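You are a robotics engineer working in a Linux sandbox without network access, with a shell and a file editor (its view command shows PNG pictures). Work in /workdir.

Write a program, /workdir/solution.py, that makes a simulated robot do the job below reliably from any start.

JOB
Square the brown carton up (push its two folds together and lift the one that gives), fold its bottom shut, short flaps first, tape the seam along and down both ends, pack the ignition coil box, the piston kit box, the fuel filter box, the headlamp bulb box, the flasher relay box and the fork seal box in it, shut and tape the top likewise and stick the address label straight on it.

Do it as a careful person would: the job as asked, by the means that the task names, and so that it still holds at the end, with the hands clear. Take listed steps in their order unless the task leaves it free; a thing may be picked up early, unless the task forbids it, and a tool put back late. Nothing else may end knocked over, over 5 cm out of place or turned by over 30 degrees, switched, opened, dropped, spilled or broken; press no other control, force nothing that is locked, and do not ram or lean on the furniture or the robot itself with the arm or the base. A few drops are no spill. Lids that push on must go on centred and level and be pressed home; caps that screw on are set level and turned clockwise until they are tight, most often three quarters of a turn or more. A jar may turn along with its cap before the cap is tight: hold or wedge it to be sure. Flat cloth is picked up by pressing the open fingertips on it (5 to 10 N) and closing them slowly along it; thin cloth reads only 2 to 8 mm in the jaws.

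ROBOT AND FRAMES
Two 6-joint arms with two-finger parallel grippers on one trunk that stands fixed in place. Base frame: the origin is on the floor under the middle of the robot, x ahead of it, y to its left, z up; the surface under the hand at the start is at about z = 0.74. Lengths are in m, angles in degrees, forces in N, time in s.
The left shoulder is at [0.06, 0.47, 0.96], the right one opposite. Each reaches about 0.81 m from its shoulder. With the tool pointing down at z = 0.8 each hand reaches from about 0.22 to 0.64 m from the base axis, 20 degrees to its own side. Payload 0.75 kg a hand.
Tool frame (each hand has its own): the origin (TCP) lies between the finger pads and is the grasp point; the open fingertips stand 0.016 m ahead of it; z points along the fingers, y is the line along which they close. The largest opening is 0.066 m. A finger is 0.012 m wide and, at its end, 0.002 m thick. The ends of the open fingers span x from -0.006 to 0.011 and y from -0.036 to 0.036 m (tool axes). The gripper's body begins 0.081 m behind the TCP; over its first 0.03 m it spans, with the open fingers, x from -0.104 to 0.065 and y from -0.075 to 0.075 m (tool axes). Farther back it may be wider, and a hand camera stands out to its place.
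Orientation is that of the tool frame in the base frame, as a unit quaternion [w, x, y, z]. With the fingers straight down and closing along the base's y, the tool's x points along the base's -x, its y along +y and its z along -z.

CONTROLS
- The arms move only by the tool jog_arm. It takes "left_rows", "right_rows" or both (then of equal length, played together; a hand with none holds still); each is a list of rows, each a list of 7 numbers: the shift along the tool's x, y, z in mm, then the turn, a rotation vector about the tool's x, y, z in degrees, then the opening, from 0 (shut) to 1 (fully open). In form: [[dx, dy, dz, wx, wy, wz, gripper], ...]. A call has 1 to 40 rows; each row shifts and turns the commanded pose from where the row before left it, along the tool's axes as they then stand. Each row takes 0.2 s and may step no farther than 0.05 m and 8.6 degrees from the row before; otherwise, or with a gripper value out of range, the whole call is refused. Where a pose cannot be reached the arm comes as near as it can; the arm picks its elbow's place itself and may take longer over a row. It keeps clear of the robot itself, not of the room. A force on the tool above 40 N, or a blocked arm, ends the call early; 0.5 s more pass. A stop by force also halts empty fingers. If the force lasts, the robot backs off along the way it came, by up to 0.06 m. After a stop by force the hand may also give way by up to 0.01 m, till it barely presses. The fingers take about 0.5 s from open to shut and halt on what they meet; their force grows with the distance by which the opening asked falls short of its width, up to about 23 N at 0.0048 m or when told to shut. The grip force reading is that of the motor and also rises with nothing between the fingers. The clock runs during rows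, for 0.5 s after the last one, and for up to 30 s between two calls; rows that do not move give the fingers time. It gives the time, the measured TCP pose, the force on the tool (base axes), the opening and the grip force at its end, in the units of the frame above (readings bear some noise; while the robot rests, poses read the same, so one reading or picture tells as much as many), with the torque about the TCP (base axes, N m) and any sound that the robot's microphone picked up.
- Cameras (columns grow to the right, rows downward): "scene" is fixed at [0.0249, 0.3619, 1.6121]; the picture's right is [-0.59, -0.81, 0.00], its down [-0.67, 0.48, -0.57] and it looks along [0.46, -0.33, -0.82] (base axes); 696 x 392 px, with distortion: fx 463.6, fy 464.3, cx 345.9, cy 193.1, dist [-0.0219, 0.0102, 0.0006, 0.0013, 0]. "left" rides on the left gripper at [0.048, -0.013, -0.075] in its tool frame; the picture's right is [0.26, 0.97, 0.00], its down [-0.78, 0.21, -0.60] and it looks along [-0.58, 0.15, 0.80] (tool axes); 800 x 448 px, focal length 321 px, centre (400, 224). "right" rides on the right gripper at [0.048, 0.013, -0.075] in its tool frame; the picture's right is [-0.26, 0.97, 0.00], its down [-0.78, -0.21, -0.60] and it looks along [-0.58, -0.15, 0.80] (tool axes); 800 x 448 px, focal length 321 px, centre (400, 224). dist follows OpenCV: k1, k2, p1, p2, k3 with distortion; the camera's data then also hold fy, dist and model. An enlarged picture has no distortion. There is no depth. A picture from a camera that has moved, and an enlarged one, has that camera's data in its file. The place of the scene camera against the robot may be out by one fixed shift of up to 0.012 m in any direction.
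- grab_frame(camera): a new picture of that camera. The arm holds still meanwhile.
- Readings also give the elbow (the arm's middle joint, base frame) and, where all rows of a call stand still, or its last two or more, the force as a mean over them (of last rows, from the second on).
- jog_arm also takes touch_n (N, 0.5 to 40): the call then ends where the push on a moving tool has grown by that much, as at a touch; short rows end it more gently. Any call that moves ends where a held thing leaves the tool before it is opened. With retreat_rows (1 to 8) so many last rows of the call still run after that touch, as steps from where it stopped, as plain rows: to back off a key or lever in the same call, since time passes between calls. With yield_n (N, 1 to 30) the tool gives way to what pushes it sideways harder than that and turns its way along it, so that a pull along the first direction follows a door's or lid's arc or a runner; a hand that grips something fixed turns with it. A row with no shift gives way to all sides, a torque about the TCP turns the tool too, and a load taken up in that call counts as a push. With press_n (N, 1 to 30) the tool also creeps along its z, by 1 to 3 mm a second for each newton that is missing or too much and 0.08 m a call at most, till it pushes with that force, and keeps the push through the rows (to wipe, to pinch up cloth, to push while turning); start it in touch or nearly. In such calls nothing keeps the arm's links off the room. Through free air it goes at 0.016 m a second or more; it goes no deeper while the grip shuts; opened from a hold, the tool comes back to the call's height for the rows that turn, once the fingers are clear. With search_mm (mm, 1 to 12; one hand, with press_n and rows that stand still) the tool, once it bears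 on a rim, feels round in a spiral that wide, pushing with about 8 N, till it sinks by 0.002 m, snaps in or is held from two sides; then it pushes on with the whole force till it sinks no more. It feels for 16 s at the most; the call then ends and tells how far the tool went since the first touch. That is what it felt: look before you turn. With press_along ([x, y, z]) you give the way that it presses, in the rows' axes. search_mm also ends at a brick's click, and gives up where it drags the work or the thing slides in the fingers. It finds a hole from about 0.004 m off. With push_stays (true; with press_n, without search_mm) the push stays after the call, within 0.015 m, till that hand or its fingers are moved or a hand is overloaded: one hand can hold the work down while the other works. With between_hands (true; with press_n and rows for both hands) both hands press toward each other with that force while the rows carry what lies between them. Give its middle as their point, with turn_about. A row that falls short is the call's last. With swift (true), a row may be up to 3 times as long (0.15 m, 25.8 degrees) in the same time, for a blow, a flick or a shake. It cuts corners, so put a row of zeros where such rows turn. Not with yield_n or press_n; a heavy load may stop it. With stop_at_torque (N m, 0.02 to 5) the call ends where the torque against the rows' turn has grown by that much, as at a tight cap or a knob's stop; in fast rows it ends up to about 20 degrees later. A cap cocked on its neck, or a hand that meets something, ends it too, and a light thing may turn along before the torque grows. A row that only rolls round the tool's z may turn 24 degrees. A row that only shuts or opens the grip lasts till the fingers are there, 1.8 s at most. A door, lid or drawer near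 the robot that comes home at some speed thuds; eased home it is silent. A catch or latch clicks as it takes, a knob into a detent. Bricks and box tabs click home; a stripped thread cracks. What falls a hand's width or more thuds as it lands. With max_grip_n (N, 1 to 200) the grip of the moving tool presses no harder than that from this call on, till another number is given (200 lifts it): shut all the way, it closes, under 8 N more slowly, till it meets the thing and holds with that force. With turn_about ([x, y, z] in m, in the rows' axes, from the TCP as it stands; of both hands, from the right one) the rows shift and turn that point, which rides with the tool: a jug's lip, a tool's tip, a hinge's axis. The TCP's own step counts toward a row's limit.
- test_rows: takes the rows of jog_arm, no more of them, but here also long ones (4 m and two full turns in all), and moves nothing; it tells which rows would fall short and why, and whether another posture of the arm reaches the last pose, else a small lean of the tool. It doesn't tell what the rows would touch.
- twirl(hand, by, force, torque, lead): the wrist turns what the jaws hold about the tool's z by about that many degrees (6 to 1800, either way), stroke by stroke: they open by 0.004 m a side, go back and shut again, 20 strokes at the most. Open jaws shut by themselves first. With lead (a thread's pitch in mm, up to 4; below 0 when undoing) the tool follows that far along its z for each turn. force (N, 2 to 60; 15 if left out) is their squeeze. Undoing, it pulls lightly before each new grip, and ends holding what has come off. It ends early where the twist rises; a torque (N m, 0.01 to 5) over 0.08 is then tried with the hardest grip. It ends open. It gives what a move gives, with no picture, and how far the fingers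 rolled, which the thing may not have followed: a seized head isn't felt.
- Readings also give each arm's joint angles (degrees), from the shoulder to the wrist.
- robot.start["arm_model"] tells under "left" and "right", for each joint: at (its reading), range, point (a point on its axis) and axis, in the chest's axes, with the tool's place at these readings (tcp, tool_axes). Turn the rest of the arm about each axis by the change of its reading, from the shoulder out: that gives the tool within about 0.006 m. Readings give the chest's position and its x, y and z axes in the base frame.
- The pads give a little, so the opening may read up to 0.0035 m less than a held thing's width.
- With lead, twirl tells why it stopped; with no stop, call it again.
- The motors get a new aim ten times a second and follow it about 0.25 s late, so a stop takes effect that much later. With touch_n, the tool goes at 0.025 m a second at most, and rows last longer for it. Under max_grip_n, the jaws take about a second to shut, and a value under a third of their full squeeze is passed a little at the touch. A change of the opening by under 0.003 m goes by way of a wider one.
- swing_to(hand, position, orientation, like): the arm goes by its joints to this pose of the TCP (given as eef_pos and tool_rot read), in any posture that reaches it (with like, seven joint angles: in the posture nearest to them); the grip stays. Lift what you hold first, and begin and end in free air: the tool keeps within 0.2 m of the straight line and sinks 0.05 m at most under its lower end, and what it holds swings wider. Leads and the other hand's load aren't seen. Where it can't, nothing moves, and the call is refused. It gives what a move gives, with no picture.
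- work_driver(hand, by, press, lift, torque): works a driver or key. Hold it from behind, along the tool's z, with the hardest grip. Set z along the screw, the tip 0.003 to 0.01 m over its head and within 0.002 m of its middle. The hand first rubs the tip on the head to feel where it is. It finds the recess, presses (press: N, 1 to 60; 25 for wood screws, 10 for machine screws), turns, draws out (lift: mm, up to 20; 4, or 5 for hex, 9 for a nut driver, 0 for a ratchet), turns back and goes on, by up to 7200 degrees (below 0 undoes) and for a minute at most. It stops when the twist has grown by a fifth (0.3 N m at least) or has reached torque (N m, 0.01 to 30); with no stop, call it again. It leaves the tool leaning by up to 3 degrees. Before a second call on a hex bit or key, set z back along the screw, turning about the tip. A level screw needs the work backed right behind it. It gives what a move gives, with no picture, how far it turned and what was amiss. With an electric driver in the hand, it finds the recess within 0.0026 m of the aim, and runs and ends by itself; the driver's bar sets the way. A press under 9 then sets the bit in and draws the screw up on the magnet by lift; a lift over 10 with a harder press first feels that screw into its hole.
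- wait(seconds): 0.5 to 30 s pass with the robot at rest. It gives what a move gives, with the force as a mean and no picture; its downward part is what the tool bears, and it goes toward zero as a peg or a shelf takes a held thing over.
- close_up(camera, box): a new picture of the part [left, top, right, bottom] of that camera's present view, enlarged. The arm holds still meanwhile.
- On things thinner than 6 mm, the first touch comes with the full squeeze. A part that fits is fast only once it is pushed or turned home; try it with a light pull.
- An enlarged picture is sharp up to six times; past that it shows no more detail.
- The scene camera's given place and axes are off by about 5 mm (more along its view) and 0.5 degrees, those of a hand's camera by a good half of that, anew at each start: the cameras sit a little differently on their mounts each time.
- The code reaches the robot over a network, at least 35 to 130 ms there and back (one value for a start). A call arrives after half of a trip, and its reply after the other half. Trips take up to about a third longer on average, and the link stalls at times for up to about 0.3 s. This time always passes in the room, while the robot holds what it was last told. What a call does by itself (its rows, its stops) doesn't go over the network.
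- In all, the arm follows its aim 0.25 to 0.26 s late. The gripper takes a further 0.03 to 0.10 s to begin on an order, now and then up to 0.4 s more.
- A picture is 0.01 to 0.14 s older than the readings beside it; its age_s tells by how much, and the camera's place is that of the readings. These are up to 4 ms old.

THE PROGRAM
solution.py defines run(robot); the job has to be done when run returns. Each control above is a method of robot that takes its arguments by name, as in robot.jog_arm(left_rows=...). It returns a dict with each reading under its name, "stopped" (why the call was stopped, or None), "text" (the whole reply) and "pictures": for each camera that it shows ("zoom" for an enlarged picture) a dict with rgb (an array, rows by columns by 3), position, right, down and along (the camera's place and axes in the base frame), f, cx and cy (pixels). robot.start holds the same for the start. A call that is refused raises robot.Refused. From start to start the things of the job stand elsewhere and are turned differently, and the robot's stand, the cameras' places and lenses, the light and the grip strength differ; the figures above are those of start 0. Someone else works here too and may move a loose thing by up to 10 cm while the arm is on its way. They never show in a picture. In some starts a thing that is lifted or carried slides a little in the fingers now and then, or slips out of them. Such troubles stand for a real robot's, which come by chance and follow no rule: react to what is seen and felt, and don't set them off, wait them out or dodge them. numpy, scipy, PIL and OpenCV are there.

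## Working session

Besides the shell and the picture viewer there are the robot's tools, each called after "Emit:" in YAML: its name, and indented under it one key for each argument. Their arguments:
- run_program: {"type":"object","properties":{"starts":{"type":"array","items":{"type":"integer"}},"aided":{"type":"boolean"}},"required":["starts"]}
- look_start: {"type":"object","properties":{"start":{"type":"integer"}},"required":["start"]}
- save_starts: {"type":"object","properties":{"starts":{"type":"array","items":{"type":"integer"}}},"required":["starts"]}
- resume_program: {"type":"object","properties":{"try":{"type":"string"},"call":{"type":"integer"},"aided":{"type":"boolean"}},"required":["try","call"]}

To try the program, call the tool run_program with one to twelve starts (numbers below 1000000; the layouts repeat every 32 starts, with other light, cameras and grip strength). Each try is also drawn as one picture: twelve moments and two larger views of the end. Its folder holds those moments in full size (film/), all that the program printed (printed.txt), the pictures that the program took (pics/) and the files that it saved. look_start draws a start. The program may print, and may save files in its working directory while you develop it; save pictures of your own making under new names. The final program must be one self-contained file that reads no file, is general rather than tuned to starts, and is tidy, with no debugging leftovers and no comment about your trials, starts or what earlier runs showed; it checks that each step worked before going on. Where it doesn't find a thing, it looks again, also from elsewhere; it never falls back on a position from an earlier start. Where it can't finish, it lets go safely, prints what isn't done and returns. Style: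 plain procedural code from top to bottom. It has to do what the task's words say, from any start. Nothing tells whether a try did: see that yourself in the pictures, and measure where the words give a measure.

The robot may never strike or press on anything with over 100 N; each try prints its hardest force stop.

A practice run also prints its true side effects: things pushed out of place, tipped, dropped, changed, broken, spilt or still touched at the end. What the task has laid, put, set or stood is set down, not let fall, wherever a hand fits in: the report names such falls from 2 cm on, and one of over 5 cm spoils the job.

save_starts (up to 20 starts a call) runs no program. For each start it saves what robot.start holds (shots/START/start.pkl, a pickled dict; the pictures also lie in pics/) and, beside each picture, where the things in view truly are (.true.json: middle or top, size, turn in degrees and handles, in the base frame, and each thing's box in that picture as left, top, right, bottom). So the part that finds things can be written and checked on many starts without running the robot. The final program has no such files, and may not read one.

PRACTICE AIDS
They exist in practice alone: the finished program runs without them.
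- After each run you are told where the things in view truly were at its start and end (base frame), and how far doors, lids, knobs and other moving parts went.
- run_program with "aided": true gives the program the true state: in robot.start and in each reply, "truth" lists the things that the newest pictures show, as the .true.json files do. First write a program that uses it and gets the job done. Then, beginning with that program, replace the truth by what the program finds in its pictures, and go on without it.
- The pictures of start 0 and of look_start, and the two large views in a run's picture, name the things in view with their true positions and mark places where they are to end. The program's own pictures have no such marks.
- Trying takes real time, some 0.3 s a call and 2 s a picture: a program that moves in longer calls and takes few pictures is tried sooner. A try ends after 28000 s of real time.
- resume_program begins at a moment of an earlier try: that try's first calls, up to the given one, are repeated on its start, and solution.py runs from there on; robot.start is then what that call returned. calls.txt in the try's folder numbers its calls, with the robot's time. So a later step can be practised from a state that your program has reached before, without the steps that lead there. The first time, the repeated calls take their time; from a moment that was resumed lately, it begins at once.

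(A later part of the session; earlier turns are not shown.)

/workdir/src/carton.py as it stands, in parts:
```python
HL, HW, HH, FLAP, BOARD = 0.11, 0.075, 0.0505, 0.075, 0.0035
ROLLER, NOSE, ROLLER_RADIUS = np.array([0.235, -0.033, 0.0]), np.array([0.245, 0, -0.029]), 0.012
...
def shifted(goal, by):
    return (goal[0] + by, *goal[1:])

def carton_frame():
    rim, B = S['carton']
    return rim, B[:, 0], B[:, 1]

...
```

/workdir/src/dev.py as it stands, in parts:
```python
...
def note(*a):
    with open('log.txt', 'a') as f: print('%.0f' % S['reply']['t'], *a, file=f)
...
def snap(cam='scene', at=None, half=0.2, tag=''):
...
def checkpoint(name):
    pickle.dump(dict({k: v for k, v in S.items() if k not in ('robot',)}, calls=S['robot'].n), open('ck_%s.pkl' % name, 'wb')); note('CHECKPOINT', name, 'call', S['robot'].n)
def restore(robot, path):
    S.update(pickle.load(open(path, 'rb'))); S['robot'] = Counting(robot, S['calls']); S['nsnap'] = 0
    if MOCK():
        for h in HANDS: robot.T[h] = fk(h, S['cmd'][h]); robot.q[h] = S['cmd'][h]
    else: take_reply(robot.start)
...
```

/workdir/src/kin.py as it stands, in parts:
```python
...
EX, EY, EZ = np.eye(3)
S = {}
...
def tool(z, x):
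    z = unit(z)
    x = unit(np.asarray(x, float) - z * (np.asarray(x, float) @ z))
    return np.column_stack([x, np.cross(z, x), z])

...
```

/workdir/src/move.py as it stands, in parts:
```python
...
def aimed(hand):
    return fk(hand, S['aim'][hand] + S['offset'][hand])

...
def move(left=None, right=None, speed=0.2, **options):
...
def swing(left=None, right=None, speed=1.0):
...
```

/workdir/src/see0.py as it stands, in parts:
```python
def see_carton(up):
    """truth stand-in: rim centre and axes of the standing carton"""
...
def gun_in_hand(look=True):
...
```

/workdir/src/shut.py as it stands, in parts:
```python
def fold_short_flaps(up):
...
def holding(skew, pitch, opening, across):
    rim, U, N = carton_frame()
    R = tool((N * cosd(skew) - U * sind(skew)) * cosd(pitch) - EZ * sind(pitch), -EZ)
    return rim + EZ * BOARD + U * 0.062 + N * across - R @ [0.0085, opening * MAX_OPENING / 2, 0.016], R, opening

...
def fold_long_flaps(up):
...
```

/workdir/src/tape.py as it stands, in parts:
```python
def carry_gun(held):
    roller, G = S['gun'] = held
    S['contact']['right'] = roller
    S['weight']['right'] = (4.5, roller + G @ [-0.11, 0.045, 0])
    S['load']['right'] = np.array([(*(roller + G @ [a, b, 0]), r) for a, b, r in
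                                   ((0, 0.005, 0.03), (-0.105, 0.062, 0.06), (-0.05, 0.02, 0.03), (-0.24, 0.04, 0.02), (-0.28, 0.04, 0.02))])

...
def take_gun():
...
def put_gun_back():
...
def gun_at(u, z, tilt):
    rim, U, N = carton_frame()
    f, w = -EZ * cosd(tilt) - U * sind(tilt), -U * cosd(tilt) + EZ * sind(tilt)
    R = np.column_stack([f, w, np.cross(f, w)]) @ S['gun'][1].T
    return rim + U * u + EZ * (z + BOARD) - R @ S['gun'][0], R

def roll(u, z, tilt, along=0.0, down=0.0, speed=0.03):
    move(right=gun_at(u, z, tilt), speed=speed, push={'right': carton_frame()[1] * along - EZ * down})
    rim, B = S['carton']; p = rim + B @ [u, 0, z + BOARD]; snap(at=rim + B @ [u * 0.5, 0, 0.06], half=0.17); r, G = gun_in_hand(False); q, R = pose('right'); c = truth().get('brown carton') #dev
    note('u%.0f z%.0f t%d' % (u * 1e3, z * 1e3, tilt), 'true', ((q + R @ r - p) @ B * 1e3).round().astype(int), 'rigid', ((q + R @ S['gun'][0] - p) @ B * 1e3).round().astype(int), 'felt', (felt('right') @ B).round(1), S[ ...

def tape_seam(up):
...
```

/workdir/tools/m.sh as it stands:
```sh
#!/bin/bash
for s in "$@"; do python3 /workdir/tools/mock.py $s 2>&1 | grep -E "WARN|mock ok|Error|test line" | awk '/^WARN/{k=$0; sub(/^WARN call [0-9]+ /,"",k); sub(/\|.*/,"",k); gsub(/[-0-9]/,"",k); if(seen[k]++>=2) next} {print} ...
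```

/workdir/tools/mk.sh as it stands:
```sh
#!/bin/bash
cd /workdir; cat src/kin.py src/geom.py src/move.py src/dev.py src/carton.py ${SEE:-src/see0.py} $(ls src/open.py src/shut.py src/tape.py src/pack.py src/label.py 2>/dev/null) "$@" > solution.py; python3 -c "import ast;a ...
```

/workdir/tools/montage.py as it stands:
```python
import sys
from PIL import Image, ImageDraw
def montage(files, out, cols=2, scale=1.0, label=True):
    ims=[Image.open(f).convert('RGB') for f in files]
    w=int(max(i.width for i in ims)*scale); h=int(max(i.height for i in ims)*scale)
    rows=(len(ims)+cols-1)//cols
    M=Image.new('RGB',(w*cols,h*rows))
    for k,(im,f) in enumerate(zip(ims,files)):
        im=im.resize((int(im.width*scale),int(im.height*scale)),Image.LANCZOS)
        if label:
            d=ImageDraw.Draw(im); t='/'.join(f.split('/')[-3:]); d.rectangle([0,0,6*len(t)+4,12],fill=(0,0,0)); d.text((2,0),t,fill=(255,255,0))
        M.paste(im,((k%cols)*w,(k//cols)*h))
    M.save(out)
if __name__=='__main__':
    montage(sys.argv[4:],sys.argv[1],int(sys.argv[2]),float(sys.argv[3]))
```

View /workdir/view/a.png

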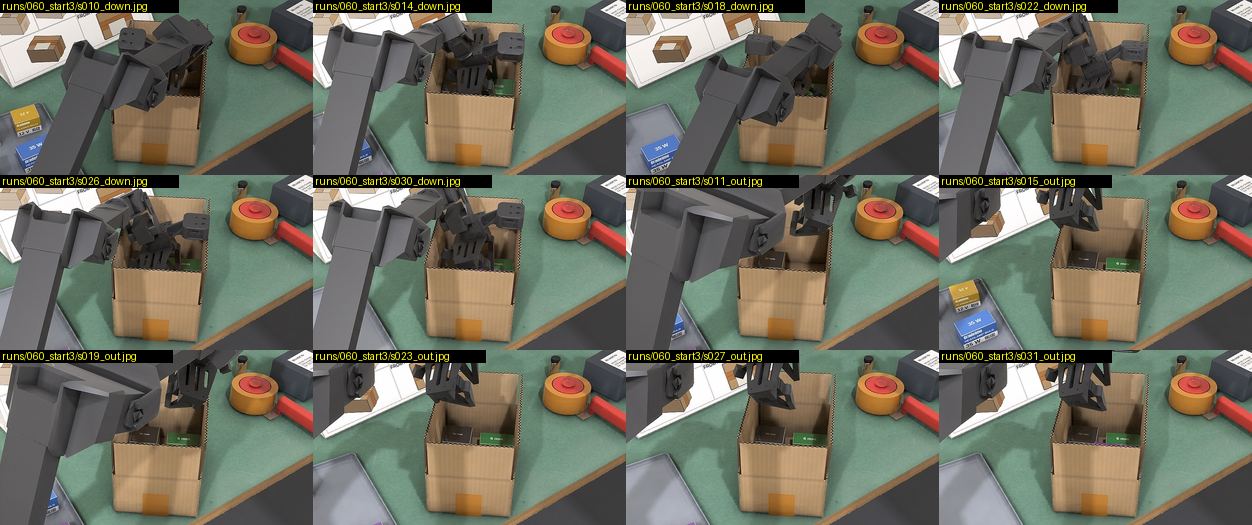

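```bash
cd /workdir; cat > exp/e35.py <<'E'
def run(robot):
    restore(robot, '/workdir/runs/060_start3/ck_slid.pkl')
    fold_short_flaps(1); fold_long_flaps(1); checkpoint('shut')
    take_gun(); checkpoint('gun')
    tape_seam(1)
    move(left=shifted(aimed('left'), EZ * 0.04)); put_gun_back(); checkpoint('taped')
    rim, B = S['carton']; snap(at=rim + B @ [0.11, 0, -0.03], half=0.08, tag='near')
E
tools/mk.sh exp/e35.py; tools/m.sh 3 | grep -v 'q5\|test line'; cat exp/e12.py | head -60
```

```text
WARN call 9 {'left body': -5} | fold_short_flaps move(**{hand: [pad(angle - 12, shift), pad(angle, shift)], other: brac
WARN call 19 {'right body': -3} | fold_short_flaps move(**{hand: [pad(angle - 12, shift), pad(angle, shift)], other: brac
WARN call 24 {'right right': -2} | fold_long_flaps move(right=shifted(wedge, -EZ * 0.008), speed=0.04, push={'right': -EZ
WARN call 25 {'right right': -2} | fold_long_flaps press_long_flap('left', by_the_edge)
WARN call 28 {'left body': 0, 'right right': -2} | fold_long_flaps press_long_flap('left', by_the_edge)
WARN call 46 {'left jump': -1} | fold_long_flaps move(left=[flap('left', 90, -0.017, 35, 0.02), shifted(across, EZ * 0.
WARN call 67 {'left jump': -2} | tape_seam move(left=[shifted(across, EZ * 0.02), shifted(aside, EZ * 0.02), shif
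mock ok, t=193
def square_test():
    c, u, v = frame()
    P = lambda a, b, z: c + u * a + v * b + EZ * z
    hinge = P(0.11, 0, 0)
    RD = tool(v * cosd(42) - EZ * sind(42), -u)
    D = lambda a, b, z: tip_pose(P(a, b, z), RD, -int(np.sign(RD[2, 1])))
    RH = tool(v * 0.1 - u * 0.25 - EZ, -v)
    move(right=tip_pose(P(0.215, 0.0, 0.06), RH), left=D(0.0, -0.14, 0.15))
    move(left=[D(0.125, -0.14, 0.09), D(0.125, -0.136, 0.03)], right=tip_pose(P(0.215, 0.0, 0.03), RH))
    move(left=D(0.125, -0.136, 0.007), right=tip_pose(P(0.215, 0.0, 0.011), RH), speed=0.03); state('low')
    move(left=D(0.125, -0.115, 0.007), speed=0.02); state('in')
    arc = lambda a: D(0.125, -0.0505 - 0.0755 * cosd(a) + 0.012 * cosd(42), 0.0087 + 0.0755 * sind(a) - 0.012 * sind(42))
    for a in (15, 30, 45, 60):
        move(left=[arc(a - 7), arc(a)], speed=0.03); state('flap %d' % a); carton_state()
    snap(at=hinge, half=0.2); carton_state()
    move(left=[arc(45), arc(30), D(0.125, -0.145, 0.035), D(0.11, -0.15, 0.12)], speed=0.08); snap(at=hinge, half=0.2); carton_state()
    c, u, v = frame()
    RP = tool(v * cosd(44) - EZ * sind(44), -v)
    H = lambda a, b, z: (P(a, b, z) - RP @ [0.008, 0, 0.016], RP, 0.55)
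    tr = lambda th: tool(-u * sind(th) - EZ * cosd(th), -v)
    side = int(np.sign(tr(20)[:, 1] @ u))
    Rr = lambda p, th=20: tip_pose(p, tr(th), side)
    p, R = aimed('right')
    move(right=[(p + EZ * 0.04, R), Rr(P(0.272, -0.04, 0.04)), Rr(P(0.272, -0.04, 0.02))], left=[H(0.075, -0.15, 0.1), H(0.075, -0.145, 0.04)])
    move(left=[H(0.075, -0.13, 0.012), H(0.075, -0.105, 0.008)], speed=0.05); state('root'); snap(at=hinge, half=0.2); carton_state()
    move(left=H(0.075, -0.105, -0.008), right=Rr(P(0.272, -0.04, 0.003)), speed=0.02); state('pressed'); carton_state()
    move(right=Rr(P(0.247, -0.04, 0.003)), speed=0.02); state('under')
    for a in (5, 10, 15, 20, 30, 40):
        move(right=Rr(P(0.11 + 0.146 * cosd(a) - 0.009, -0.04, 0.003 + 0.146 * sind(a))), speed=0.02); state('lift %d' % a); carton_state()
    snap(at=hinge, half=0.2); carton_state()
    for a in (20, 10):
        move(right=Rr(P(0.11 + 0.146 * cosd(a) - 0.009, -0.04, 0.003 + 0.146 * sind(a))), speed=0.03); state('back %d' % a); carton_state()
    p, R = aimed('right'); move(right=[(p + u * 0.04, R), (p + u * 0.04 + EZ * 0.06, R)], speed=0.05); state('release'); snap(at=hinge, half=0.2); carton_state()

def gun_pose():
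    g = truth()['red tape gun']; h = A(*g['handles'][0]); yaw = np.radians(g['yaw'])
    return h, A(np.cos(yaw), np.sin(yaw), 0)
def gun_test(incline):
    c, u, v = frame()
    move(right=(A(0.33, -0.3, 0.93), tool([0.6, 0, -1], [-1, 0, 0])), left=(A(0.4, 0.2, 0.95), DOWN)); snap('right'); show('tape')
    h, f = gun_pose(); w = np.cross(EZ, f)
    RG = tool(f * cosd(incline) - EZ * sind(incline), f)
    g = h + f * 0.025 - EZ * 0.008
    swing(right=(g - RG[:, 2] * 0.1, RG)); move(right=(g, RG), speed=0.1); grip(right=0, rows=5); state('grip', ['right']); snap('right'); show('tape')
    G = np.column_stack([f, w, EZ]); roller = h + f * 0.233
    in_tool = RG.T @ (roller - g); RT = G.T @ RG
    def gun(p, Gn):
        R = Gn @ RT
        return p - R @ in_tool, R
    move(right=(g + EZ * 0.12, RG), speed=0.08); take_reply(S['robot'].wait(seconds=1)); state('lift', ['right']); snap('right'); show('tape'); snap(at=g + EZ * 0.1, half=0.25)
    m = unit([-0.6, 0.8, 0])
    def Gm(t):
        f = -EZ * cosd(t) - m * sind(t); w = -m * cosd(t) + EZ * sind(t)
        return np.column_stack([f, w, np.cross(f, w)])
    p0 = c + u * 0.2 + v * 0.08
    move(right=(g + EZ * 0.25 + A(0.03, 0.05, 0), RG), speed=0.1); swing(right=gun(p0 + EZ * 0.15, Gm(20)), speed=0.5); move(right=gun(p0 + EZ * 0.05, Gm(20)), speed=0.1); state('nose down', ['right']); snap('right'); show('tape'); snap(at=p0 + EZ * 0.1, half=0.25)
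    RH = tool(u * 0.4 - EZ, -v)
    move(left=[tip_pose(c - u * 0.08 + EZ * 0.05, RH)]); move(left=tip_pose(c - u * 0.08 + EZ * 0.01, RH), speed=0.04)
    move(right=gun(p0 + EZ * 0.0, Gm(20)), speed=0.02, touch_n=2); state('touch', ['right']); snap('right'); show('tape')
    p, R = aimed('right')
```

Emit:
resume_program:
  try: "060_start3"
  call: 284
  aided: true

```text
start 3: the program ran to its end; ended at 696 s after 136 calls; force stops 0; side effects: none; picture: runs/061_start3/film.png
truly, at the start (base frame, m): brown carton middle [0.426, 0.034, 0.742], turned -91.0 degrees; ignition coil box middle [0.537, 0.35, 0.764], turned -94.0 degrees; brown carton inside top [0.382, 0.035, 0.818], turned -91.0 degrees; piston kit box middle [0.353, 0.382, 0.765], turned -92.0 degrees; fuel filter box middle [0.444, 0.37, 0.762], turned -99.0 degrees; headlamp bulb box middle [0.433, 0.26, 0.763], turned -93.0 degrees; flasher relay box middle [0.526, 0.241, 0.763], turned -100.0 degrees; fork seal box middle [0.342, 0.276, 0.756], turned -98.0 degrees; address label middle [0.415, -0.481, 0.815], turned -84.0 degrees; brown carton back bottom flap middle [0.334, -0.113, 0.751], turned to 0.0 degrees (shut 90.0, open 0.0); brown carton right bottom flap middle [0.337, -0.149, 0.744], turned to -0.0 degrees (shut 90.0, open 0.0); brown carton front bottom flap middle [0.338, 0.036, 0.742], turned to 0.0 degrees (shut 90.0, open 0.0); brown carton left bottom flap middle [0.342, 0.071, 0.748], turned to 0.0 degrees (shut 90.0, open 0.0); brown carton back wall middle [0.423, -0.116, 0.751], turned to 178.0 degrees (shut 90.0, open 0.0); order tray middle [0.438, 0.315, 0.746], turned -96.0 degrees; new pad pin middle [0.537, 0.508, 0.766], turned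 35.0 degrees
truly, at the end (base frame, m): brown carton middle [0.441, 0.034, 0.792], turned -38.0 degrees; fuel filter box middle [0.423, -0.1, 0.765], turned -127.0 degrees; fork seal box middle [0.38, -0.045, 0.795], turned -130.0 degrees; address label middle [0.415, -0.481, 0.815], turned -84.0 degrees; brown carton front top flap middle [0.422, 0.01, 0.866], turned to 53.0 degrees (shut 90.0, open 0.0); brown carton left top flap middle [0.339, 0.019, 0.84], turned to 88.8 degrees (shut 90.0, open 0.0); red tape gun middle [0.42, -0.334, 0.769], turned -2.0 degrees; brown carton back top flap middle [0.37, -0.066, 0.866], turned to 53.0 degrees (shut 90.0, open 0.0); brown carton left wall middle [0.308, 0.041, 0.792], turned to 87.4 degrees (shut 90.0, open 0.0); brown carton right top flap middle [0.453, -0.075, 0.84], turned to 88.8 degrees (shut 90.0, open 0.0); label feeder middle [0.441, -0.478, 0.777], turned -84.0 degrees; brown carton front bottom flap middle [0.417, 0.004, 0.742], turned to 90.0 degrees (shut 90.0, open 0.0); brown carton back wall middle [0.351, -0.09, 0.792], turned to 92.6 degrees (shut 90.0, open 0.0); brown carton back bottom flap middle [0.375, -0.06, 0.742], turned to 90.0 degrees (shut 90.0, open 0.0); brown carton right wall middle [0.484, -0.098, 0.792], turned to 87.4 degrees (shut 90.0, open 0.0); brown carton right bottom flap middle [0.453, -0.075, 0.745], turned to 89.7 degrees (shut 90.0, open 0.0)
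truly, parts that move: brown carton back bottom flap turns from 90 (shut) to 0 (open) degrees: 0 at the start, 0 to 90.1 on the way, 90 at the end; brown carton right bottom flap turns from 90 (shut) to 0 (open) degrees: -0 at the start, -0 to 90 on the way, 89.7 at the end; brown carton front bottom flap turns from 90 (shut) to 0 (open) degrees: 0 at the start, 0 to 90.3 on the way, 90 at the end; brown carton left bottom flap turns from 90 (shut) to 0 (open) degrees: 0 at the start, 0 to 89.7 on the way, 89.7 at the end; brown carton back wall turns from 90 (shut) to 0 (open) degrees: 178 at the start, 92.5 to 178 on the way, 92.6 at the end; brown carton right wall turns from 90 (shut) to 0 (open) degrees: 87.5 at the start, 87.4 to 87.5 on the way, 87.4 at the end; brown carton front top flap turns from 90 (shut) to 0 (open) degrees: 1.4 at the start, -0.7 to 90.5 on the way, 53 at the end; brown carton left wall turns from 90 (shut) to 0 (open) degrees: 87.5 at the start, 87.4 to 87.5 on the way, 87.4 at the end
```

```bash
cd /workdir; cut -c1-200 runs/061_start3/log.txt | tail -n +28; ls runs/061_start3 | tr '\n' ' '
```

```text
577 right 0 l e[2 0 0] F[-1 2 -8] w0 r e[0 3 4] F[1 0 -7] w0 ([0.441, 0.035, 0.792], -37.0, 90) lt90 ft90 bt-1 rt90 fb90 bb90 rb89 rw87
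578 right 15 l e[2 0 0] F[-1 2 -8] w0 r e[1 4 3] F[-1 -3 -7] w0 ([0.441, 0.035, 0.792], -37.0, 90) lt90 ft90 bt13 rt90 fb90 bb90 rw87 rb89
579 right 30 l e[2 0 0] F[-1 2 -8] w0 r e[1 5 3] F[-3 -6 -8] w0 ([0.441, 0.035, 0.792], -37.0, 90) lt90 ft90 bt29 rt90 fb90 bb90 rw87 rb89
580 right 45 l e[2 0 0] F[-1 1 -8] w0 r e[1 5 2] F[-4 -7 -6] w0 ([0.441, 0.035, 0.792], -37.0, 90) lt90 ft90 bt44 rt90 fb90 rw87 bb90 rb89
582 right 62 l e[2 0 0] F[-1 1 -8] w0 r e[0 3 4] F[-2 -4 -5] w0 ([0.441, 0.035, 0.792], -37.0, 90) lt90 ft90 bt59 rt90 fb90 rw87 bb90 rb89
583 right 74 l e[2 0 0] F[-1 1 -8] w0 r e[0 4 3] F[-5 -7 -4] w0 ([0.441, 0.034, 0.792], -37.0, 90) lt90 ft90 bt71 rt90 rw87 fb90 rb89 bb90
584 right 84 l e[2 -1 -1] F[-1 1 -8] w0 r e[0 2 0] F[-2 -4 -10] w0 ([0.441, 0.032, 0.792], -38.0, 90) lt90 ft90 rt90 bt84 rw87 rb89 fb90 bb90
589 held l e[-3 0 0] F[4 -6 -24] w40 r e[-2 -1 -3] F[-1 -2 -1] w0 ([0.441, 0.032, 0.792], -38.0, 90) lt90 ft90 bt90 rt90 lb89 fb90 bb90 rw87 rb89
589 CHECKPOINT shut call 345
605 light grip l e[-3 0 0] F[4 -5 -24] w40 r e[-1 -2 -7] F[-5 -1 24] w20 ([0.441, 0.032, 0.792], -38.0, 90) lt90 ft90 bt90 lb89 fb90 bb90 rb89 rw87
608 drooped hh[-16  -1 -38] incl 47 pry 0 l e[-3 0 0] F[4 -6 -24] w40 r e[-3 -1 -6] F[0 0 9] w20 ([0.441, 0.032, 0.792], -38.0, 90) lt90 ft90 bt90 lb89 fb90 bb90 rb89 rw87
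611 hh[-16   0 -38] incl 47 pry 0
611 CHECKPOINT gun call 355
621 u-146 z-50 t-25 true [ 3 -1  1] rigid [1 0 0] felt [ 0.2  0.5 -0.4] hh[-12  -1 -39] incl 47 pry -1 ([0.441, 0.032, 0.792], -38.0)
622 u-126 z-50 t-25 true [-1 -1 -7] rigid [ 0 -1 -6] felt [1.6 3.  1.4] hh[-11  -1 -39] incl 47 pry 0 ([0.441, 0.032, 0.792], -38.0)
622 SOUND heard: rip
623 u-126 z-50 t-25 true [  0  -4 -11] rigid [10 -2 -3] felt [5.1 4.1 2.8] hh[-11   1 -39] incl 46 pry 3 ([0.441, 0.032, 0.792], -38.0)
623 SOUND heard: snap, rip, rip
626 u-126 z0 t-25 true [  0  -1 -11] rigid [10  0 -4] felt [4.9 2.9 3.5] hh[-11   1 -39] incl 47 pry 3 ([0.441, 0.032, 0.792], -38.0)
626 u-126 z2 t-25 true [ 0 -1 -8] rigid [11  1 -1] felt [0.5 0.7 1. ] hh[-12   1 -39] incl 47 pry 3 ([0.441, 0.032, 0.792], -38.0)
628 u-120 z10 t-25 true [-1 -2 -7] rigid [ 8 -1  0] felt [ 1.   0.5 -0.4] hh[-11   0 -39] incl 47 pry 3 ([0.441, 0.032, 0.792], -38.0)
629 u-108 z12 t-22 true [-13  -1  -9] rigid [-2  0 -3] felt [ 2.   1.2 -0.5] hh[-11   1 -39] incl 47 pry 3 ([0.441, 0.032, 0.792], -38.0)
630 u-98 z12 t-20 true [-24   2  -9] rigid [-13   3  -4] felt [ 3.3  0.5 -2.5] hh[-12   1 -39] incl 47 pry 3 ([0.441, 0.032, 0.792], -38.0)
632 u-84 z12 t-15 true [-43   9 -25] rigid [-32  11 -21] felt [3.9 2.4 1.9] hh[-11   1 -40] incl 46 pry 3 ([0.441, 0.032, 0.792], -38.0)
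632 SOUND heard: snap
637 u-5 z12 t0 true [12 14 -2] rigid [ 8  4 -3] felt [ 0.1  1.4 -3.4] hh[-13  -1 -39] incl 50 pry -1 ([0.441, 0.032, 0.792], -38.0)
642 CHECKPOINT aside1 call 381
647 u50 z12 t20 true [ 4 15 -2] rigid [-2  2 -2] felt [ 0.3  0.4 -5.7] hh[-13  -1 -39] incl 50 pry -2 ([0.441, 0.034, 0.792], -38.0)
651 u94 z12 t40 true [-1 16 -1] rigid [-1  2 -5] felt [ 0.7 -0.7 -5.7] hh[-14   1 -40] incl 51 pry 1 ([0.441, 0.034, 0.792], -38.0)
654 u108 z12 t50 true [ 22  14 -22] rigid [ 14   7 -18] felt [-1.   0.5 -2.2] hh[-12  -3 -41] incl 48 pry -3 ([0.441, 0.034, 0.792], -38.0)
655 u112 z12 t52 true [ 12   9 -10] rigid [ 3  1 -5] felt [-0.5  1.3 -0.3] hh[-12  -3 -41] incl 49 pry -3 ([0.441, 0.034, 0.792], -38.0)
656 u122 z8 t55 true [11  9 -7] rigid [ 2  0 -1] felt [-0.5  0.9 -0.2] hh[-12  -3 -42] incl 49 pry -3 ([0.441, 0.034, 0.792], -38.0)
657 u126 z-3 t57 true [11  7 -9] rigid [ 2  0 -2] felt [-0.3  0.7 -0.4] hh[-12  -3 -42] incl 48 pry -3 ([0.441, 0.034, 0.792], -38.0)
659 u126 z-11 t60 true [10  9 -7] rigid [ 2 -1 -2] felt [-0.2  0.5 -0.5] hh[-13  -3 -42] incl 49 pry -3 ([0.441, 0.034, 0.792], -38.0)
660 u126 z-12 t60 true [  1  12 -10] rigid [-11  -2   1] felt [-3.8  1.9  0.4] hh[-12  -3 -41] incl 50 pry -4 ([0.441, 0.034, 0.792], -38.0)
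662 u126 z-50 t60 true [ 1 13 -6] rigid [-11  -1   5] felt [-4.1  1.8 -0.1] hh[-13  -3 -41] incl 50 pry -5 ([0.441, 0.034, 0.792], -38.0)
662 CHECKPOINT leg1 call 399
663 u126 z-50 t53 true [ 2 12 -9] rigid [-13  -1   2] felt [-4.1  2.5  0.6] hh[-12  -4 -41] incl 50 pry -5 ([0.441, 0.034, 0.792], -38.0)
665 u126 z-50 t46 true [ 3 13 -7] rigid [-13  -2   2] felt [-4.3  1.4 -0.9] hh[-12  -4 -41] incl 50 pry -5 ([0.441, 0.034, 0.792], -38.0)
666 u126 z-50 t40 true [13 16 -4] rigid [-3 -1  4] felt [-6.4  1.1 -3.8] hh[-13  -3 -41] incl 51 pry -5 ([0.441, 0.034, 0.792], -38.0)
667 u140 z-50 t40 true [17 14 -4] rigid [ 0 -2  3] felt [-0.7  1.1 -1.4] hh[-13  -3 -41] incl 51 pry -5 ([0.441, 0.034, 0.792], -38.0)
692 stopped stopped in row 7 (right hand): the force on the tool changed by as much as was asked; the commanded pose now lies on the row's line, as far along as t
696 gun back l e[0 0 6] F[1 -1 -1] w0 r e[0 1 -1] F[0 -1 3] w43 ([0.441, 0.034, 0.792], -38.0, 90) ft53 lt88 bt53 rt88 fb90 bb90 rw87 rb89
696    red tape gun {'centre': [0.42, -0.334, 0.769], 'yaw': -2.0, 'tilt': 0, 'foot_top_z': [0.74, 0.798], 'handles': [[0.326, -0.348, 0.769]]}
696 CHECKPOINT taped call 419
calls.txt ck_aside1.pkl ck_gun.pkl ck_leg1.pkl ck_shut.pkl ck_taped.pkl film film.png log.txt pics printed.txt s001_.jpg s002_folded.jpg s003_released.jpg s004_.jpg s005_folded.jpg s006_released.jpg s007_.jpg s008_shorts_down.jpg s009_out.jpg s010_held.jpg s011_.jpg s012_.jpg s013_.jpg s014_.jpg s015_.jpg s016_.jpg s017_.jpg s018_.jpg s019_.jpg s020_.jpg s021_.jpg s022_.jpg s023_.jpg s024_.jpg s025_.jpg s026_.jpg s027_.jpg s028_.jpg s029_.jpg s030_.jpg s031_.jpg s032_.jpg s033_.jpg s034_.jpg s035_.jpg s036_.jpg s037_.jpg s038_.jpg s039_.jpg s040_gun_back.jpg s041_near.jpg solution.py 
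```

```bash
cd /workdir; cd runs/061_start3; python3 ../../tools/montage.py ../../view/a.png 4 0.5 s016_.jpg s017_.jpg s018_.jpg s019_.jpg s020_.jpg s021_.jpg s022_.jpg s023_.jpg s024_.jpg s025_.jpg s029_.jpg s041_near.jpg
```

```text
(no output)
```

View /workdir/view/a.png

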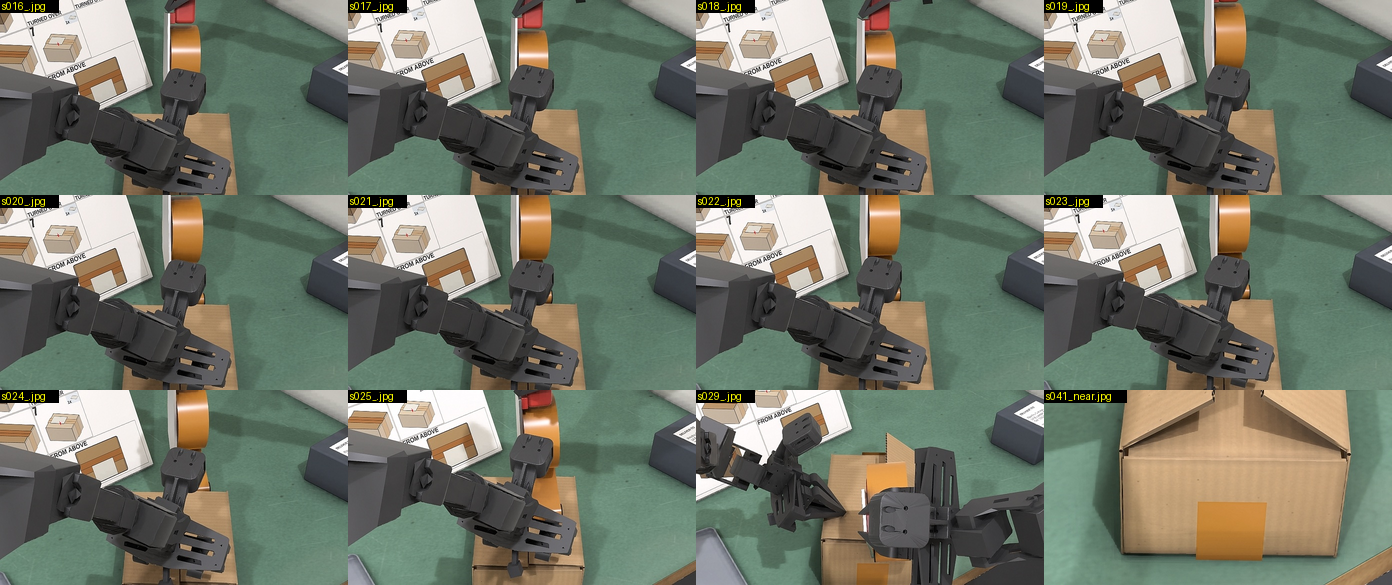

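```bash
cd /workdir; cat > exp/e36.py <<'E'
def run(robot):
    restore(robot, '/workdir/runs/061_start3/ck_gun.pkl')
    see_carton(1)
    end, r, leg, wall, press = HL + BOARD, ROLLER_RADIUS, 0.05, 5.5, 7
    x = end + r
    swing(right=[gun_at(-end - 0.045, 0.01, -12), gun_at(0, 0, 0), gun_at(end, 0, 55)], speed=0.7)
    carry_gun(gun_in_hand())
    roll(-x - 0.025, -leg - 0.01, -25, speed=0.1)
    roll(-x - 0.006, -leg - 0.008, -25)
    roll(-x, -leg + 0.012, -25, wall, speed=0.018)
    roll(-x, 0.002, -25, wall)
    roll(-x, 0.012, -25, 0, speed=0.01)
    roll(-x + 0.004, 0.028, -22)
    roll(-end + 0.025, 0.026, -15)
    roll(-end + 0.04, r, -12, 1, press, speed=0.018)
    roll(-0.005, r, 0, 1, press)
    across, aside = holding(70, 50, 0.6, -0.02), holding(10, 32, 0, -0.05)
    move(left=[shifted(across, EZ * 0.02), shifted(aside, EZ * 0.02), shifted(aside, EZ * 0.004)], speed=0.1)
    move(left=aside, speed=0.04, push={'left': -EZ * 15})
    see_carton(1)
    roll(0.05, r, 15, 0, press)
    roll(end - 0.025, r, 25, 0, press)
    roll(end - 0.012, r + 0.008, 35, speed=0.012)
    roll(x + 0.004, r + 0.004, 50)
    roll(x + 0.008, -0.012, 60)
    roll(x, -0.024, 60, -wall, speed=0.012)
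    roll(x, -leg, 60, -wall)
    for tilt in (53, 46, 40): roll(x, -leg - 0.002, tilt, -wall)
    roll(x + 0.015, -leg, 40)
    move(right=[gun_at(x + 0.02, -0.02, 35), shifted(gun_at(x + 0.015, 0.04, 25), carton_frame()[2] * 0.06), shifted(gun_at(0.08, 0.05, 15), carton_frame()[2] * 0.14)], speed=0.08)
    move(left=shifted(aimed('left'), EZ * 0.04)); put_gun_back(); checkpoint('taped')
    rim, B = S['carton']; snap(at=rim + B @ [0.05, 0, -0.02], half=0.12, tag='near')
    swing(left=(rim + B @ [-0.14, -0.04, 0.09], tool(B @ [0.1, 0.3, -1], B @ [-1, 0, 0]), 1)); snap('left', tag='far')
E
tools/mk.sh exp/e36.py; tools/m.sh 3 | grep -v 'q5\|test line'
```

```text
Error Trouble('right hand cannot reach [0.174 0.157 0.969] [[0.03, -0.94, -0.35], [-0.41, 0.31, -0.86], [0.91, 0.16, -0.38]] None') [('roll', "move(right=gun_at(u, z, tilt), speed=speed, push={'right': carton_fram"), ('joint_path', "raise Trouble('%s hand cannot reach %s %s %s' % (hand, np.round(p, 3),")]
```

Emit:
resume_program:
  try: "061_start3"
  call: 355
  aided: true

```text
start 3: the program crashed; ended at 672 s after 44 calls; force stops 1, the hardest at 40 N; side effects: post carton front top is still touched; post gun is still touched; picture: runs/062_start3/film.png
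truly, at the start (base frame, m): brown carton middle [0.426, 0.034, 0.742], turned -91.0 degrees; ignition coil box middle [0.537, 0.35, 0.764], turned -94.0 degrees; brown carton inside top [0.382, 0.035, 0.818], turned -91.0 degrees; piston kit box middle [0.353, 0.382, 0.765], turned -92.0 degrees; fuel filter box middle [0.444, 0.37, 0.762], turned -99.0 degrees; headlamp bulb box middle [0.433, 0.26, 0.763], turned -93.0 degrees; flasher relay box middle [0.526, 0.241, 0.763], turned -100.0 degrees; fork seal box middle [0.342, 0.276, 0.756], turned -98.0 degrees; address label middle [0.415, -0.481, 0.815], turned -84.0 degrees; brown carton back bottom flap middle [0.334, -0.113, 0.751], turned to 0.0 degrees (shut 90.0, open 0.0); brown carton right bottom flap middle [0.337, -0.149, 0.744], turned to -0.0 degrees (shut 90.0, open 0.0); brown carton front bottom flap middle [0.338, 0.036, 0.742], turned to 0.0 degrees (shut 90.0, open 0.0); brown carton left bottom flap middle [0.342, 0.071, 0.748], turned to 0.0 degrees (shut 90.0, open 0.0); brown carton back wall middle [0.423, -0.116, 0.751], turned to 178.0 degrees (shut 90.0, open 0.0); order tray middle [0.438, 0.315, 0.746], turned -96.0 degrees; new pad pin middle [0.537, 0.508, 0.766], turned 35.0 degrees
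truly, at the end (base frame, m): brown carton middle [0.444, 0.033, 0.792], turned -36.0 degrees; fuel filter box middle [0.431, -0.102, 0.765], turned -125.0 degrees; fork seal box middle [0.385, -0.049, 0.795], turned -128.0 degrees; address label middle [0.415, -0.481, 0.815], turned -84.0 degrees; brown carton left top flap middle [0.343, 0.014, 0.839], turned to 90.0 degrees (shut 90.0, open 0.0); brown carton front top flap middle [0.422, 0.002, 0.843], turned to 90.3 degrees (shut 90.0, open 0.0); red tape gun middle [0.217, 0.083, 0.87], turned -57.0 degrees; brown carton left wall middle [0.311, 0.035, 0.792], turned to 87.4 degrees (shut 90.0, open 0.0); brown carton back top flap middle [0.377, -0.07, 0.866], turned to 53.3 degrees (shut 90.0, open 0.0); brown carton left bottom flap middle [0.343, 0.014, 0.745], turned to 89.7 degrees (shut 90.0, open 0.0); brown carton right top flap middle [0.46, -0.076, 0.839], turned to 90.0 degrees (shut 90.0, open 0.0); brown carton back wall middle [0.358, -0.095, 0.792], turned to 92.6 degrees (shut 90.0, open 0.0); brown carton right wall middle [0.491, -0.098, 0.792], turned to 87.4 degrees (shut 90.0, open 0.0); order tray middle [0.438, 0.315, 0.746], turned -96.0 degrees; carton leaflet middle [0.774, 0.015, 0.873], turned -85.0 degrees
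truly, parts that move: brown carton back bottom flap turns from 90 (shut) to 0 (open) degrees: 0 at the start, 0 to 0 on the way, 0 at the end; brown carton right bottom flap turns from 90 (shut) to 0 (open) degrees: -0 at the start, -0 to 89.7 on the way, 89.7 at the end; brown carton front bottom flap turns from 90 (shut) to 0 (open) degrees: 0 at the start, 0 to 0 on the way, 0 at the end; brown carton left bottom flap turns from 90 (shut) to 0 (open) degrees: 0 at the start, 0 to 89.8 on the way, 89.7 at the end; brown carton back wall turns from 90 (shut) to 0 (open) degrees: 178 at the start, 92.5 to 178 on the way, 92.6 at the end; brown carton right top flap turns from 90 (shut) to 0 (open) degrees: -0 at the start, -0 to 130.1 on the way, 90 at the end; brown carton left top flap turns from 90 (shut) to 0 (open) degrees: 0 at the start, 0 to 126.5 on the way, 90 at the end; brown carton right wall turns from 90 (shut) to 0 (open) degrees: 87.4 at the start, 87.4 to 87.5 on the way, 87.4 at the end
Traceback (most recent call last):
  File "solution.py", line 774, in run
    for tilt in (53, 46, 40): roll(x, -leg - 0.002, tilt, -wall)
                              ~~~~^^^^^^^^^^^^^^^^^^^^^^^^^^^^^^
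  File "solution.py", line 703, in roll
    move(right=gun_at(u, z, tilt), speed=speed, push={'right': carton_frame()[1] * along - EZ * down})
    ~~~~^^^^^^^^^^^^^^^^^^^^^^^^^^^^^^^^^^^^^^^^^^^^^^^^^^^^^^^^^^^^^^^^^^^^^^^^^^^^^^^^^^^^^^^^^^^^^^
  File "solution.py", line 243, in move
    return play({h: joint_path(h, poses[h]) for h in goals}, grips, **options)
  File "solution.py", line 226, in play
    return play(rest, {h: [g[k]] * 5 + list(np.repeat(g[k + 1:], 2)) for h, g in grips.items()}, push, again=False, **options)
  File "solution.py", line 222, in play
    raise Trouble(S['stop'])
<run_path>.Trouble: stopped in row 5 (right hand): the arm was blocked; the commanded pose is now the measured one
```

```bash
cd /workdir; cd runs/062_start3; cut -c1-130 log.txt; python3 ../../tools/montage.py ../../view/a.png 2 0.9 *near.jpg *far.jpg
```

```text
621 u-150 z-60 t-25 true [ 1 -1 -1] rigid [1 0 0] felt [ 0.   0.2 -0.3] hh[-12  -1 -40] incl 46 pry -1 ([0.441, 0.032, 0.792], -38
623 u-132 z-58 t-25 true [ 4 -2 -7] rigid [ 3 -2 -6] felt [-0.3  2.5  1.4] hh[-11  -1 -39] incl 47 pry -1 ([0.441, 0.032, 0.792], 
623 SOUND heard: rip, snap, rip
624 u-126 z-38 t-25 true [ -1  -1 -11] rigid [10 -1 -3] felt [4.6 1.9 2.3] hh[-12   1 -39] incl 47 pry 3 ([0.441, 0.032, 0.792], -
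624 SOUND heard: rip
626 u-126 z2 t-25 true [  1  -4 -10] rigid [11 -2 -3] felt [4.4 1.7 2.4] hh[-11   1 -39] incl 46 pry 3 ([0.441, 0.032, 0.792], -38
628 u-126 z12 t-25 true [ -3  -2 -10] rigid [ 6 -1 -2] felt [-1.1 -0.8 -0.1] hh[-11   1 -39] incl 47 pry 3 ([0.441, 0.032, 0.792],
630 u-122 z28 t-22 true [ -6   0 -12] rigid [ 3 -2 -6] felt [-0.3  1.3  0.4] hh[-12   1 -39] incl 47 pry 3 ([0.441, 0.032, 0.792],
632 u-88 z26 t-15 true [ -8  -1 -11] rigid [ 3 -1 -5] felt [-0.5  0.8  0.7] hh[-11   1 -39] incl 47 pry 3 ([0.441, 0.032, 0.792], 
634 u-74 z12 t-12 true [-3  8 -1] rigid [0 2 0] felt [ 1.  -0.5 -7.6] hh[-13  -1 -39] incl 48 pry 0 ([0.441, 0.032, 0.792], -38.0)
634 SOUND heard: snap
639 u-5 z12 t0 true [ 1  8 -1] rigid [ 3  1 -1] felt [ 0.9  0.1 -6. ] hh[-13   0 -39] incl 49 pry 0 ([0.441, 0.032, 0.792], -38.0)
647 u50 z12 t15 true [-4  9 -2] rigid [-2  2 -2] felt [ 0.2  1.1 -5.8] hh[-13   0 -40] incl 49 pry 0 ([0.442, 0.033, 0.792], -38.0
651 u88 z12 t25 true [-1 10 -2] rigid [ 0  2 -3] felt [ 0.5 -1.8 -5.9] hh[-13   0 -40] incl 49 pry 0 ([0.442, 0.033, 0.792], -38.0
655 u102 z20 t35 true [-5  0  7] rigid [-4 -3  6] felt [-0.3  1.  -2.5] hh[-12   0 -42] incl 47 pry 0 ([0.442, 0.033, 0.792], -38.
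659 u130 z16 t50 true [2 3 3] rigid [0 0 1] felt [-0.9  1.7 -0.3] hh[-13  -1 -42] incl 47 pry -1 ([0.442, 0.033, 0.792], -38.0)
662 u134 z-12 t60 true [1 3 3] rigid [ 0 -1  2] felt [-0.2 -0.3 -1.3] hh[-13  -2 -42] incl 47 pry -1 ([0.442, 0.033, 0.792], -38.0
662 READS right [-8.5, 34.9, -12.5] stretch 0.592
664 u126 z-24 t60 true [  2  22 -40] rigid [-11   6 -28] felt [-5.   2.1  1.9] hh[-14  -4 -41] incl 51 pry -5 ([0.442, 0.033, 0.79
665 u126 z-50 t60 true [  1  24 -18] rigid [-12   2  -7] felt [-4.5  1.1  0.3] hh[-14  -2 -41] incl 52 pry -5 ([0.442, 0.033, 0.79
667 stopped stopped in row 4 (right hand): the force on the tool passed its limit at 40 N (the readings are from after the stop); 
670 stopped stopped in row 5 (right hand): the arm was blocked; the commanded pose is now the measured oneTraceback (most recent call last):
  File "/workdir/runs/062_start3/../../tools/montage.py", line 15, in <module>
    montage(sys.argv[4:],sys.argv[1],int(sys.argv[2]),float(sys.argv[3]))
    ~~~~~~~^^^^^^^^^^^^^^^^^^^^^^^^^^^^^^^^^^^^^^^^^^^^^^^^^^^^^^^^^^^^^^
  File "/workdir/runs/062_start3/../../tools/montage.py", line 4, in montage
    ims=[Image.open(f).convert('RGB') for f in files]
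         ~~~~~~~~~~^^^
    fp = builtins.open(filename, "rb")
FileNotFoundError: [Errno 2] No such file or directory: '*near.jpg'
```

View /workdir/view/a.png

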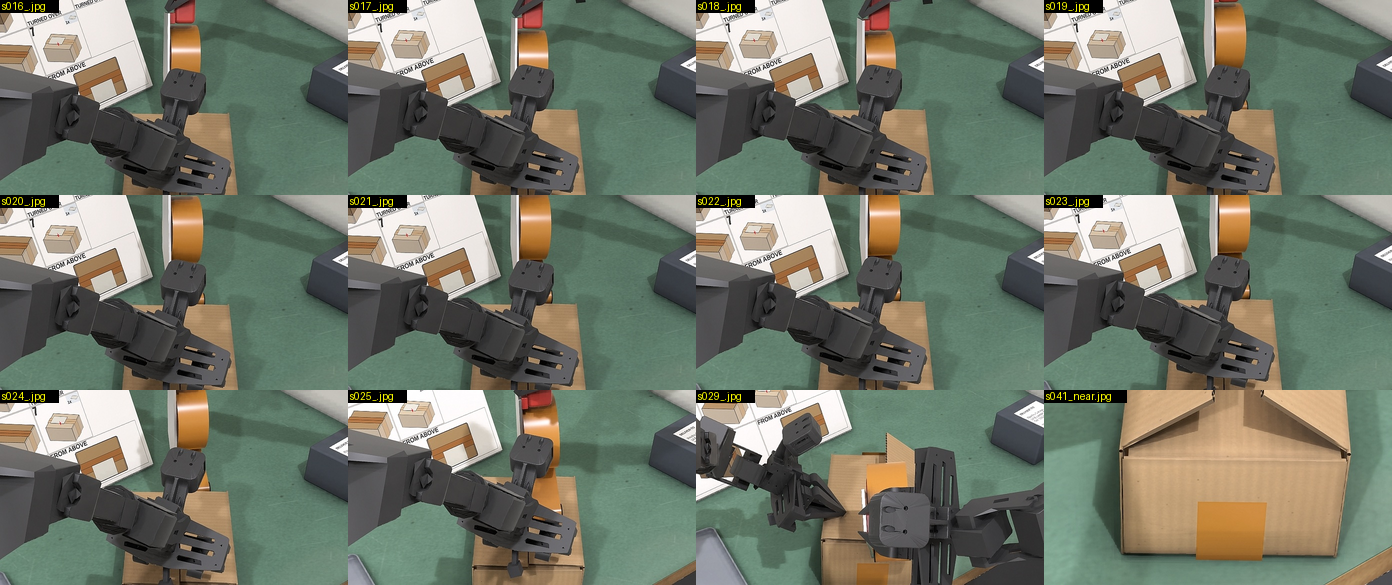

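```bash
cd /workdir; cat > exp/e37.py <<'E'
def run(robot):
    restore(robot, '/workdir/runs/061_start3/ck_gun.pkl')
    see_carton(1)
    end, r, leg, wall, press = HL + BOARD, ROLLER_RADIUS, 0.05, 5.5, 7
    x = end + r
    swing(right=[gun_at(-0.1, 0.04, 0), gun_at(0, 0, 0), gun_at(end, 0, 55)], speed=0.7)
    carry_gun(gun_in_hand())
    roll(-0.10, r + 0.003, 0)
    for f in (1, 2, 3, 4, 5, 7):
        note('force', f); roll(-0.10, r, 0, 0, f)
    roll(-0.09, r, 0, 0, press)
    roll(-0.09, r + 0.015, 0)
    roll(-0.04, r + 0.012, 0)
    roll(-0.04, r, 0, 0, press)
    for u in np.arange(-0.045, -0.085, -0.005): roll(u, r, 0, 0, press)
    roll(-0.03, r, 0, 0, press)
    for h in (0.01, 0.02, 0.03, 0.04, 0.05, 0.06, 0.08): roll(-0.03, r + h, 0)
    roll(-0.01, r + 0.003, 0)
    roll(-0.01, r, 0, 0, press)
    roll(0.0, r, 0, 0, press)
    roll(-0.03, r + 0.1, 0)
    snap(at=carton_frame()[0], half=0.12, tag='end')
E
tools/mk.sh exp/e37.py; tools/m.sh 3 | grep -v 'q5\|test line'
```

```text
mock ok, t=47
```

Emit:
resume_program:
  try: "061_start3"
  call: 355
  aided: true

```text
start 3: the program ran to its end; ended at 659 s after 68 calls; force stops 0; side effects: post carton back top is still touched; post carton front top is still touched; post gun is still touched; picture: runs/063_start3/film.png
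truly, at the start (base frame, m): brown carton middle [0.426, 0.034, 0.742], turned -91.0 degrees; ignition coil box middle [0.537, 0.35, 0.764], turned -94.0 degrees; brown carton inside top [0.382, 0.035, 0.818], turned -91.0 degrees; piston kit box middle [0.353, 0.382, 0.765], turned -92.0 degrees; fuel filter box middle [0.444, 0.37, 0.762], turned -99.0 degrees; headlamp bulb box middle [0.433, 0.26, 0.763], turned -93.0 degrees; flasher relay box middle [0.526, 0.241, 0.763], turned -100.0 degrees; fork seal box middle [0.342, 0.276, 0.756], turned -98.0 degrees; address label middle [0.415, -0.481, 0.815], turned -84.0 degrees; brown carton back bottom flap middle [0.334, -0.113, 0.751], turned to 0.0 degrees (shut 90.0, open 0.0); brown carton right bottom flap middle [0.337, -0.149, 0.744], turned to -0.0 degrees (shut 90.0, open 0.0); brown carton front bottom flap middle [0.338, 0.036, 0.742], turned to 0.0 degrees (shut 90.0, open 0.0); brown carton left bottom flap middle [0.342, 0.071, 0.748], turned to 0.0 degrees (shut 90.0, open 0.0); brown carton back wall middle [0.423, -0.116, 0.751], turned to 178.0 degrees (shut 90.0, open 0.0); order tray middle [0.438, 0.315, 0.746], turned -96.0 degrees; new pad pin middle [0.537, 0.508, 0.766], turned 35.0 degrees
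truly, at the end (base frame, m): brown carton middle [0.441, 0.032, 0.792], turned -38.0 degrees; fork seal box middle [0.38, -0.048, 0.795], turned -129.0 degrees; address label middle [0.415, -0.481, 0.815], turned -84.0 degrees; brown carton left top flap middle [0.339, 0.016, 0.839], turned to 90.0 degrees (shut 90.0, open 0.0); brown carton left wall middle [0.308, 0.038, 0.792], turned to 87.4 degrees (shut 90.0, open 0.0); brown carton front top flap middle [0.417, 0.002, 0.843], turned to 90.3 degrees (shut 90.0, open 0.0); red tape gun middle [0.459, -0.081, 1.098], turned -153.0 degrees; brown carton back top flap middle [0.376, -0.063, 0.843], turned to 90.3 degrees (shut 90.0, open 0.0); brown carton back wall middle [0.352, -0.093, 0.792], turned to 92.6 degrees (shut 90.0, open 0.0); brown carton right top flap middle [0.454, -0.077, 0.839], turned to 90.0 degrees (shut 90.0, open 0.0); brown carton right wall middle [0.485, -0.099, 0.792], turned to 87.4 degrees (shut 90.0, open 0.0); order tray middle [0.438, 0.315, 0.746], turned -96.0 degrees; carton leaflet middle [0.774, 0.015, 0.873], turned -85.0 degrees
truly, parts that move: brown carton back bottom flap turns from 90 (shut) to 0 (open) degrees: 0 at the start, 0 to 0 on the way, 0 at the end; brown carton right bottom flap turns from 90 (shut) to 0 (open) degrees: -0 at the start, -0 to -0 on the way, -0 at the end; brown carton front bottom flap turns from 90 (shut) to 0 (open) degrees: 0 at the start, 0 to 0 on the way, 0 at the end; brown carton left bottom flap turns from 90 (shut) to 0 (open) degrees: 0 at the start, 0 to 0 on the way, 0 at the end; brown carton back wall turns from 90 (shut) to 0 (open) degrees: 178 at the start, 92.6 to 178 on the way, 92.6 at the end; brown carton left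 top flap turns from 90 (shut) to 0 (open) degrees: 90 at the start, 90 to 90 on the way, 90 at the end; brown carton left wall turns from 90 (shut) to 0 (open) degrees: 87.4 at the start, 87.4 to 87.4 on the way, 87.4 at the end; brown carton front top flap turns from 90 (shut) to 0 (open) degrees: 90.3 at the start, 90.3 to 90.3 on the way, 90.3 at the end
```

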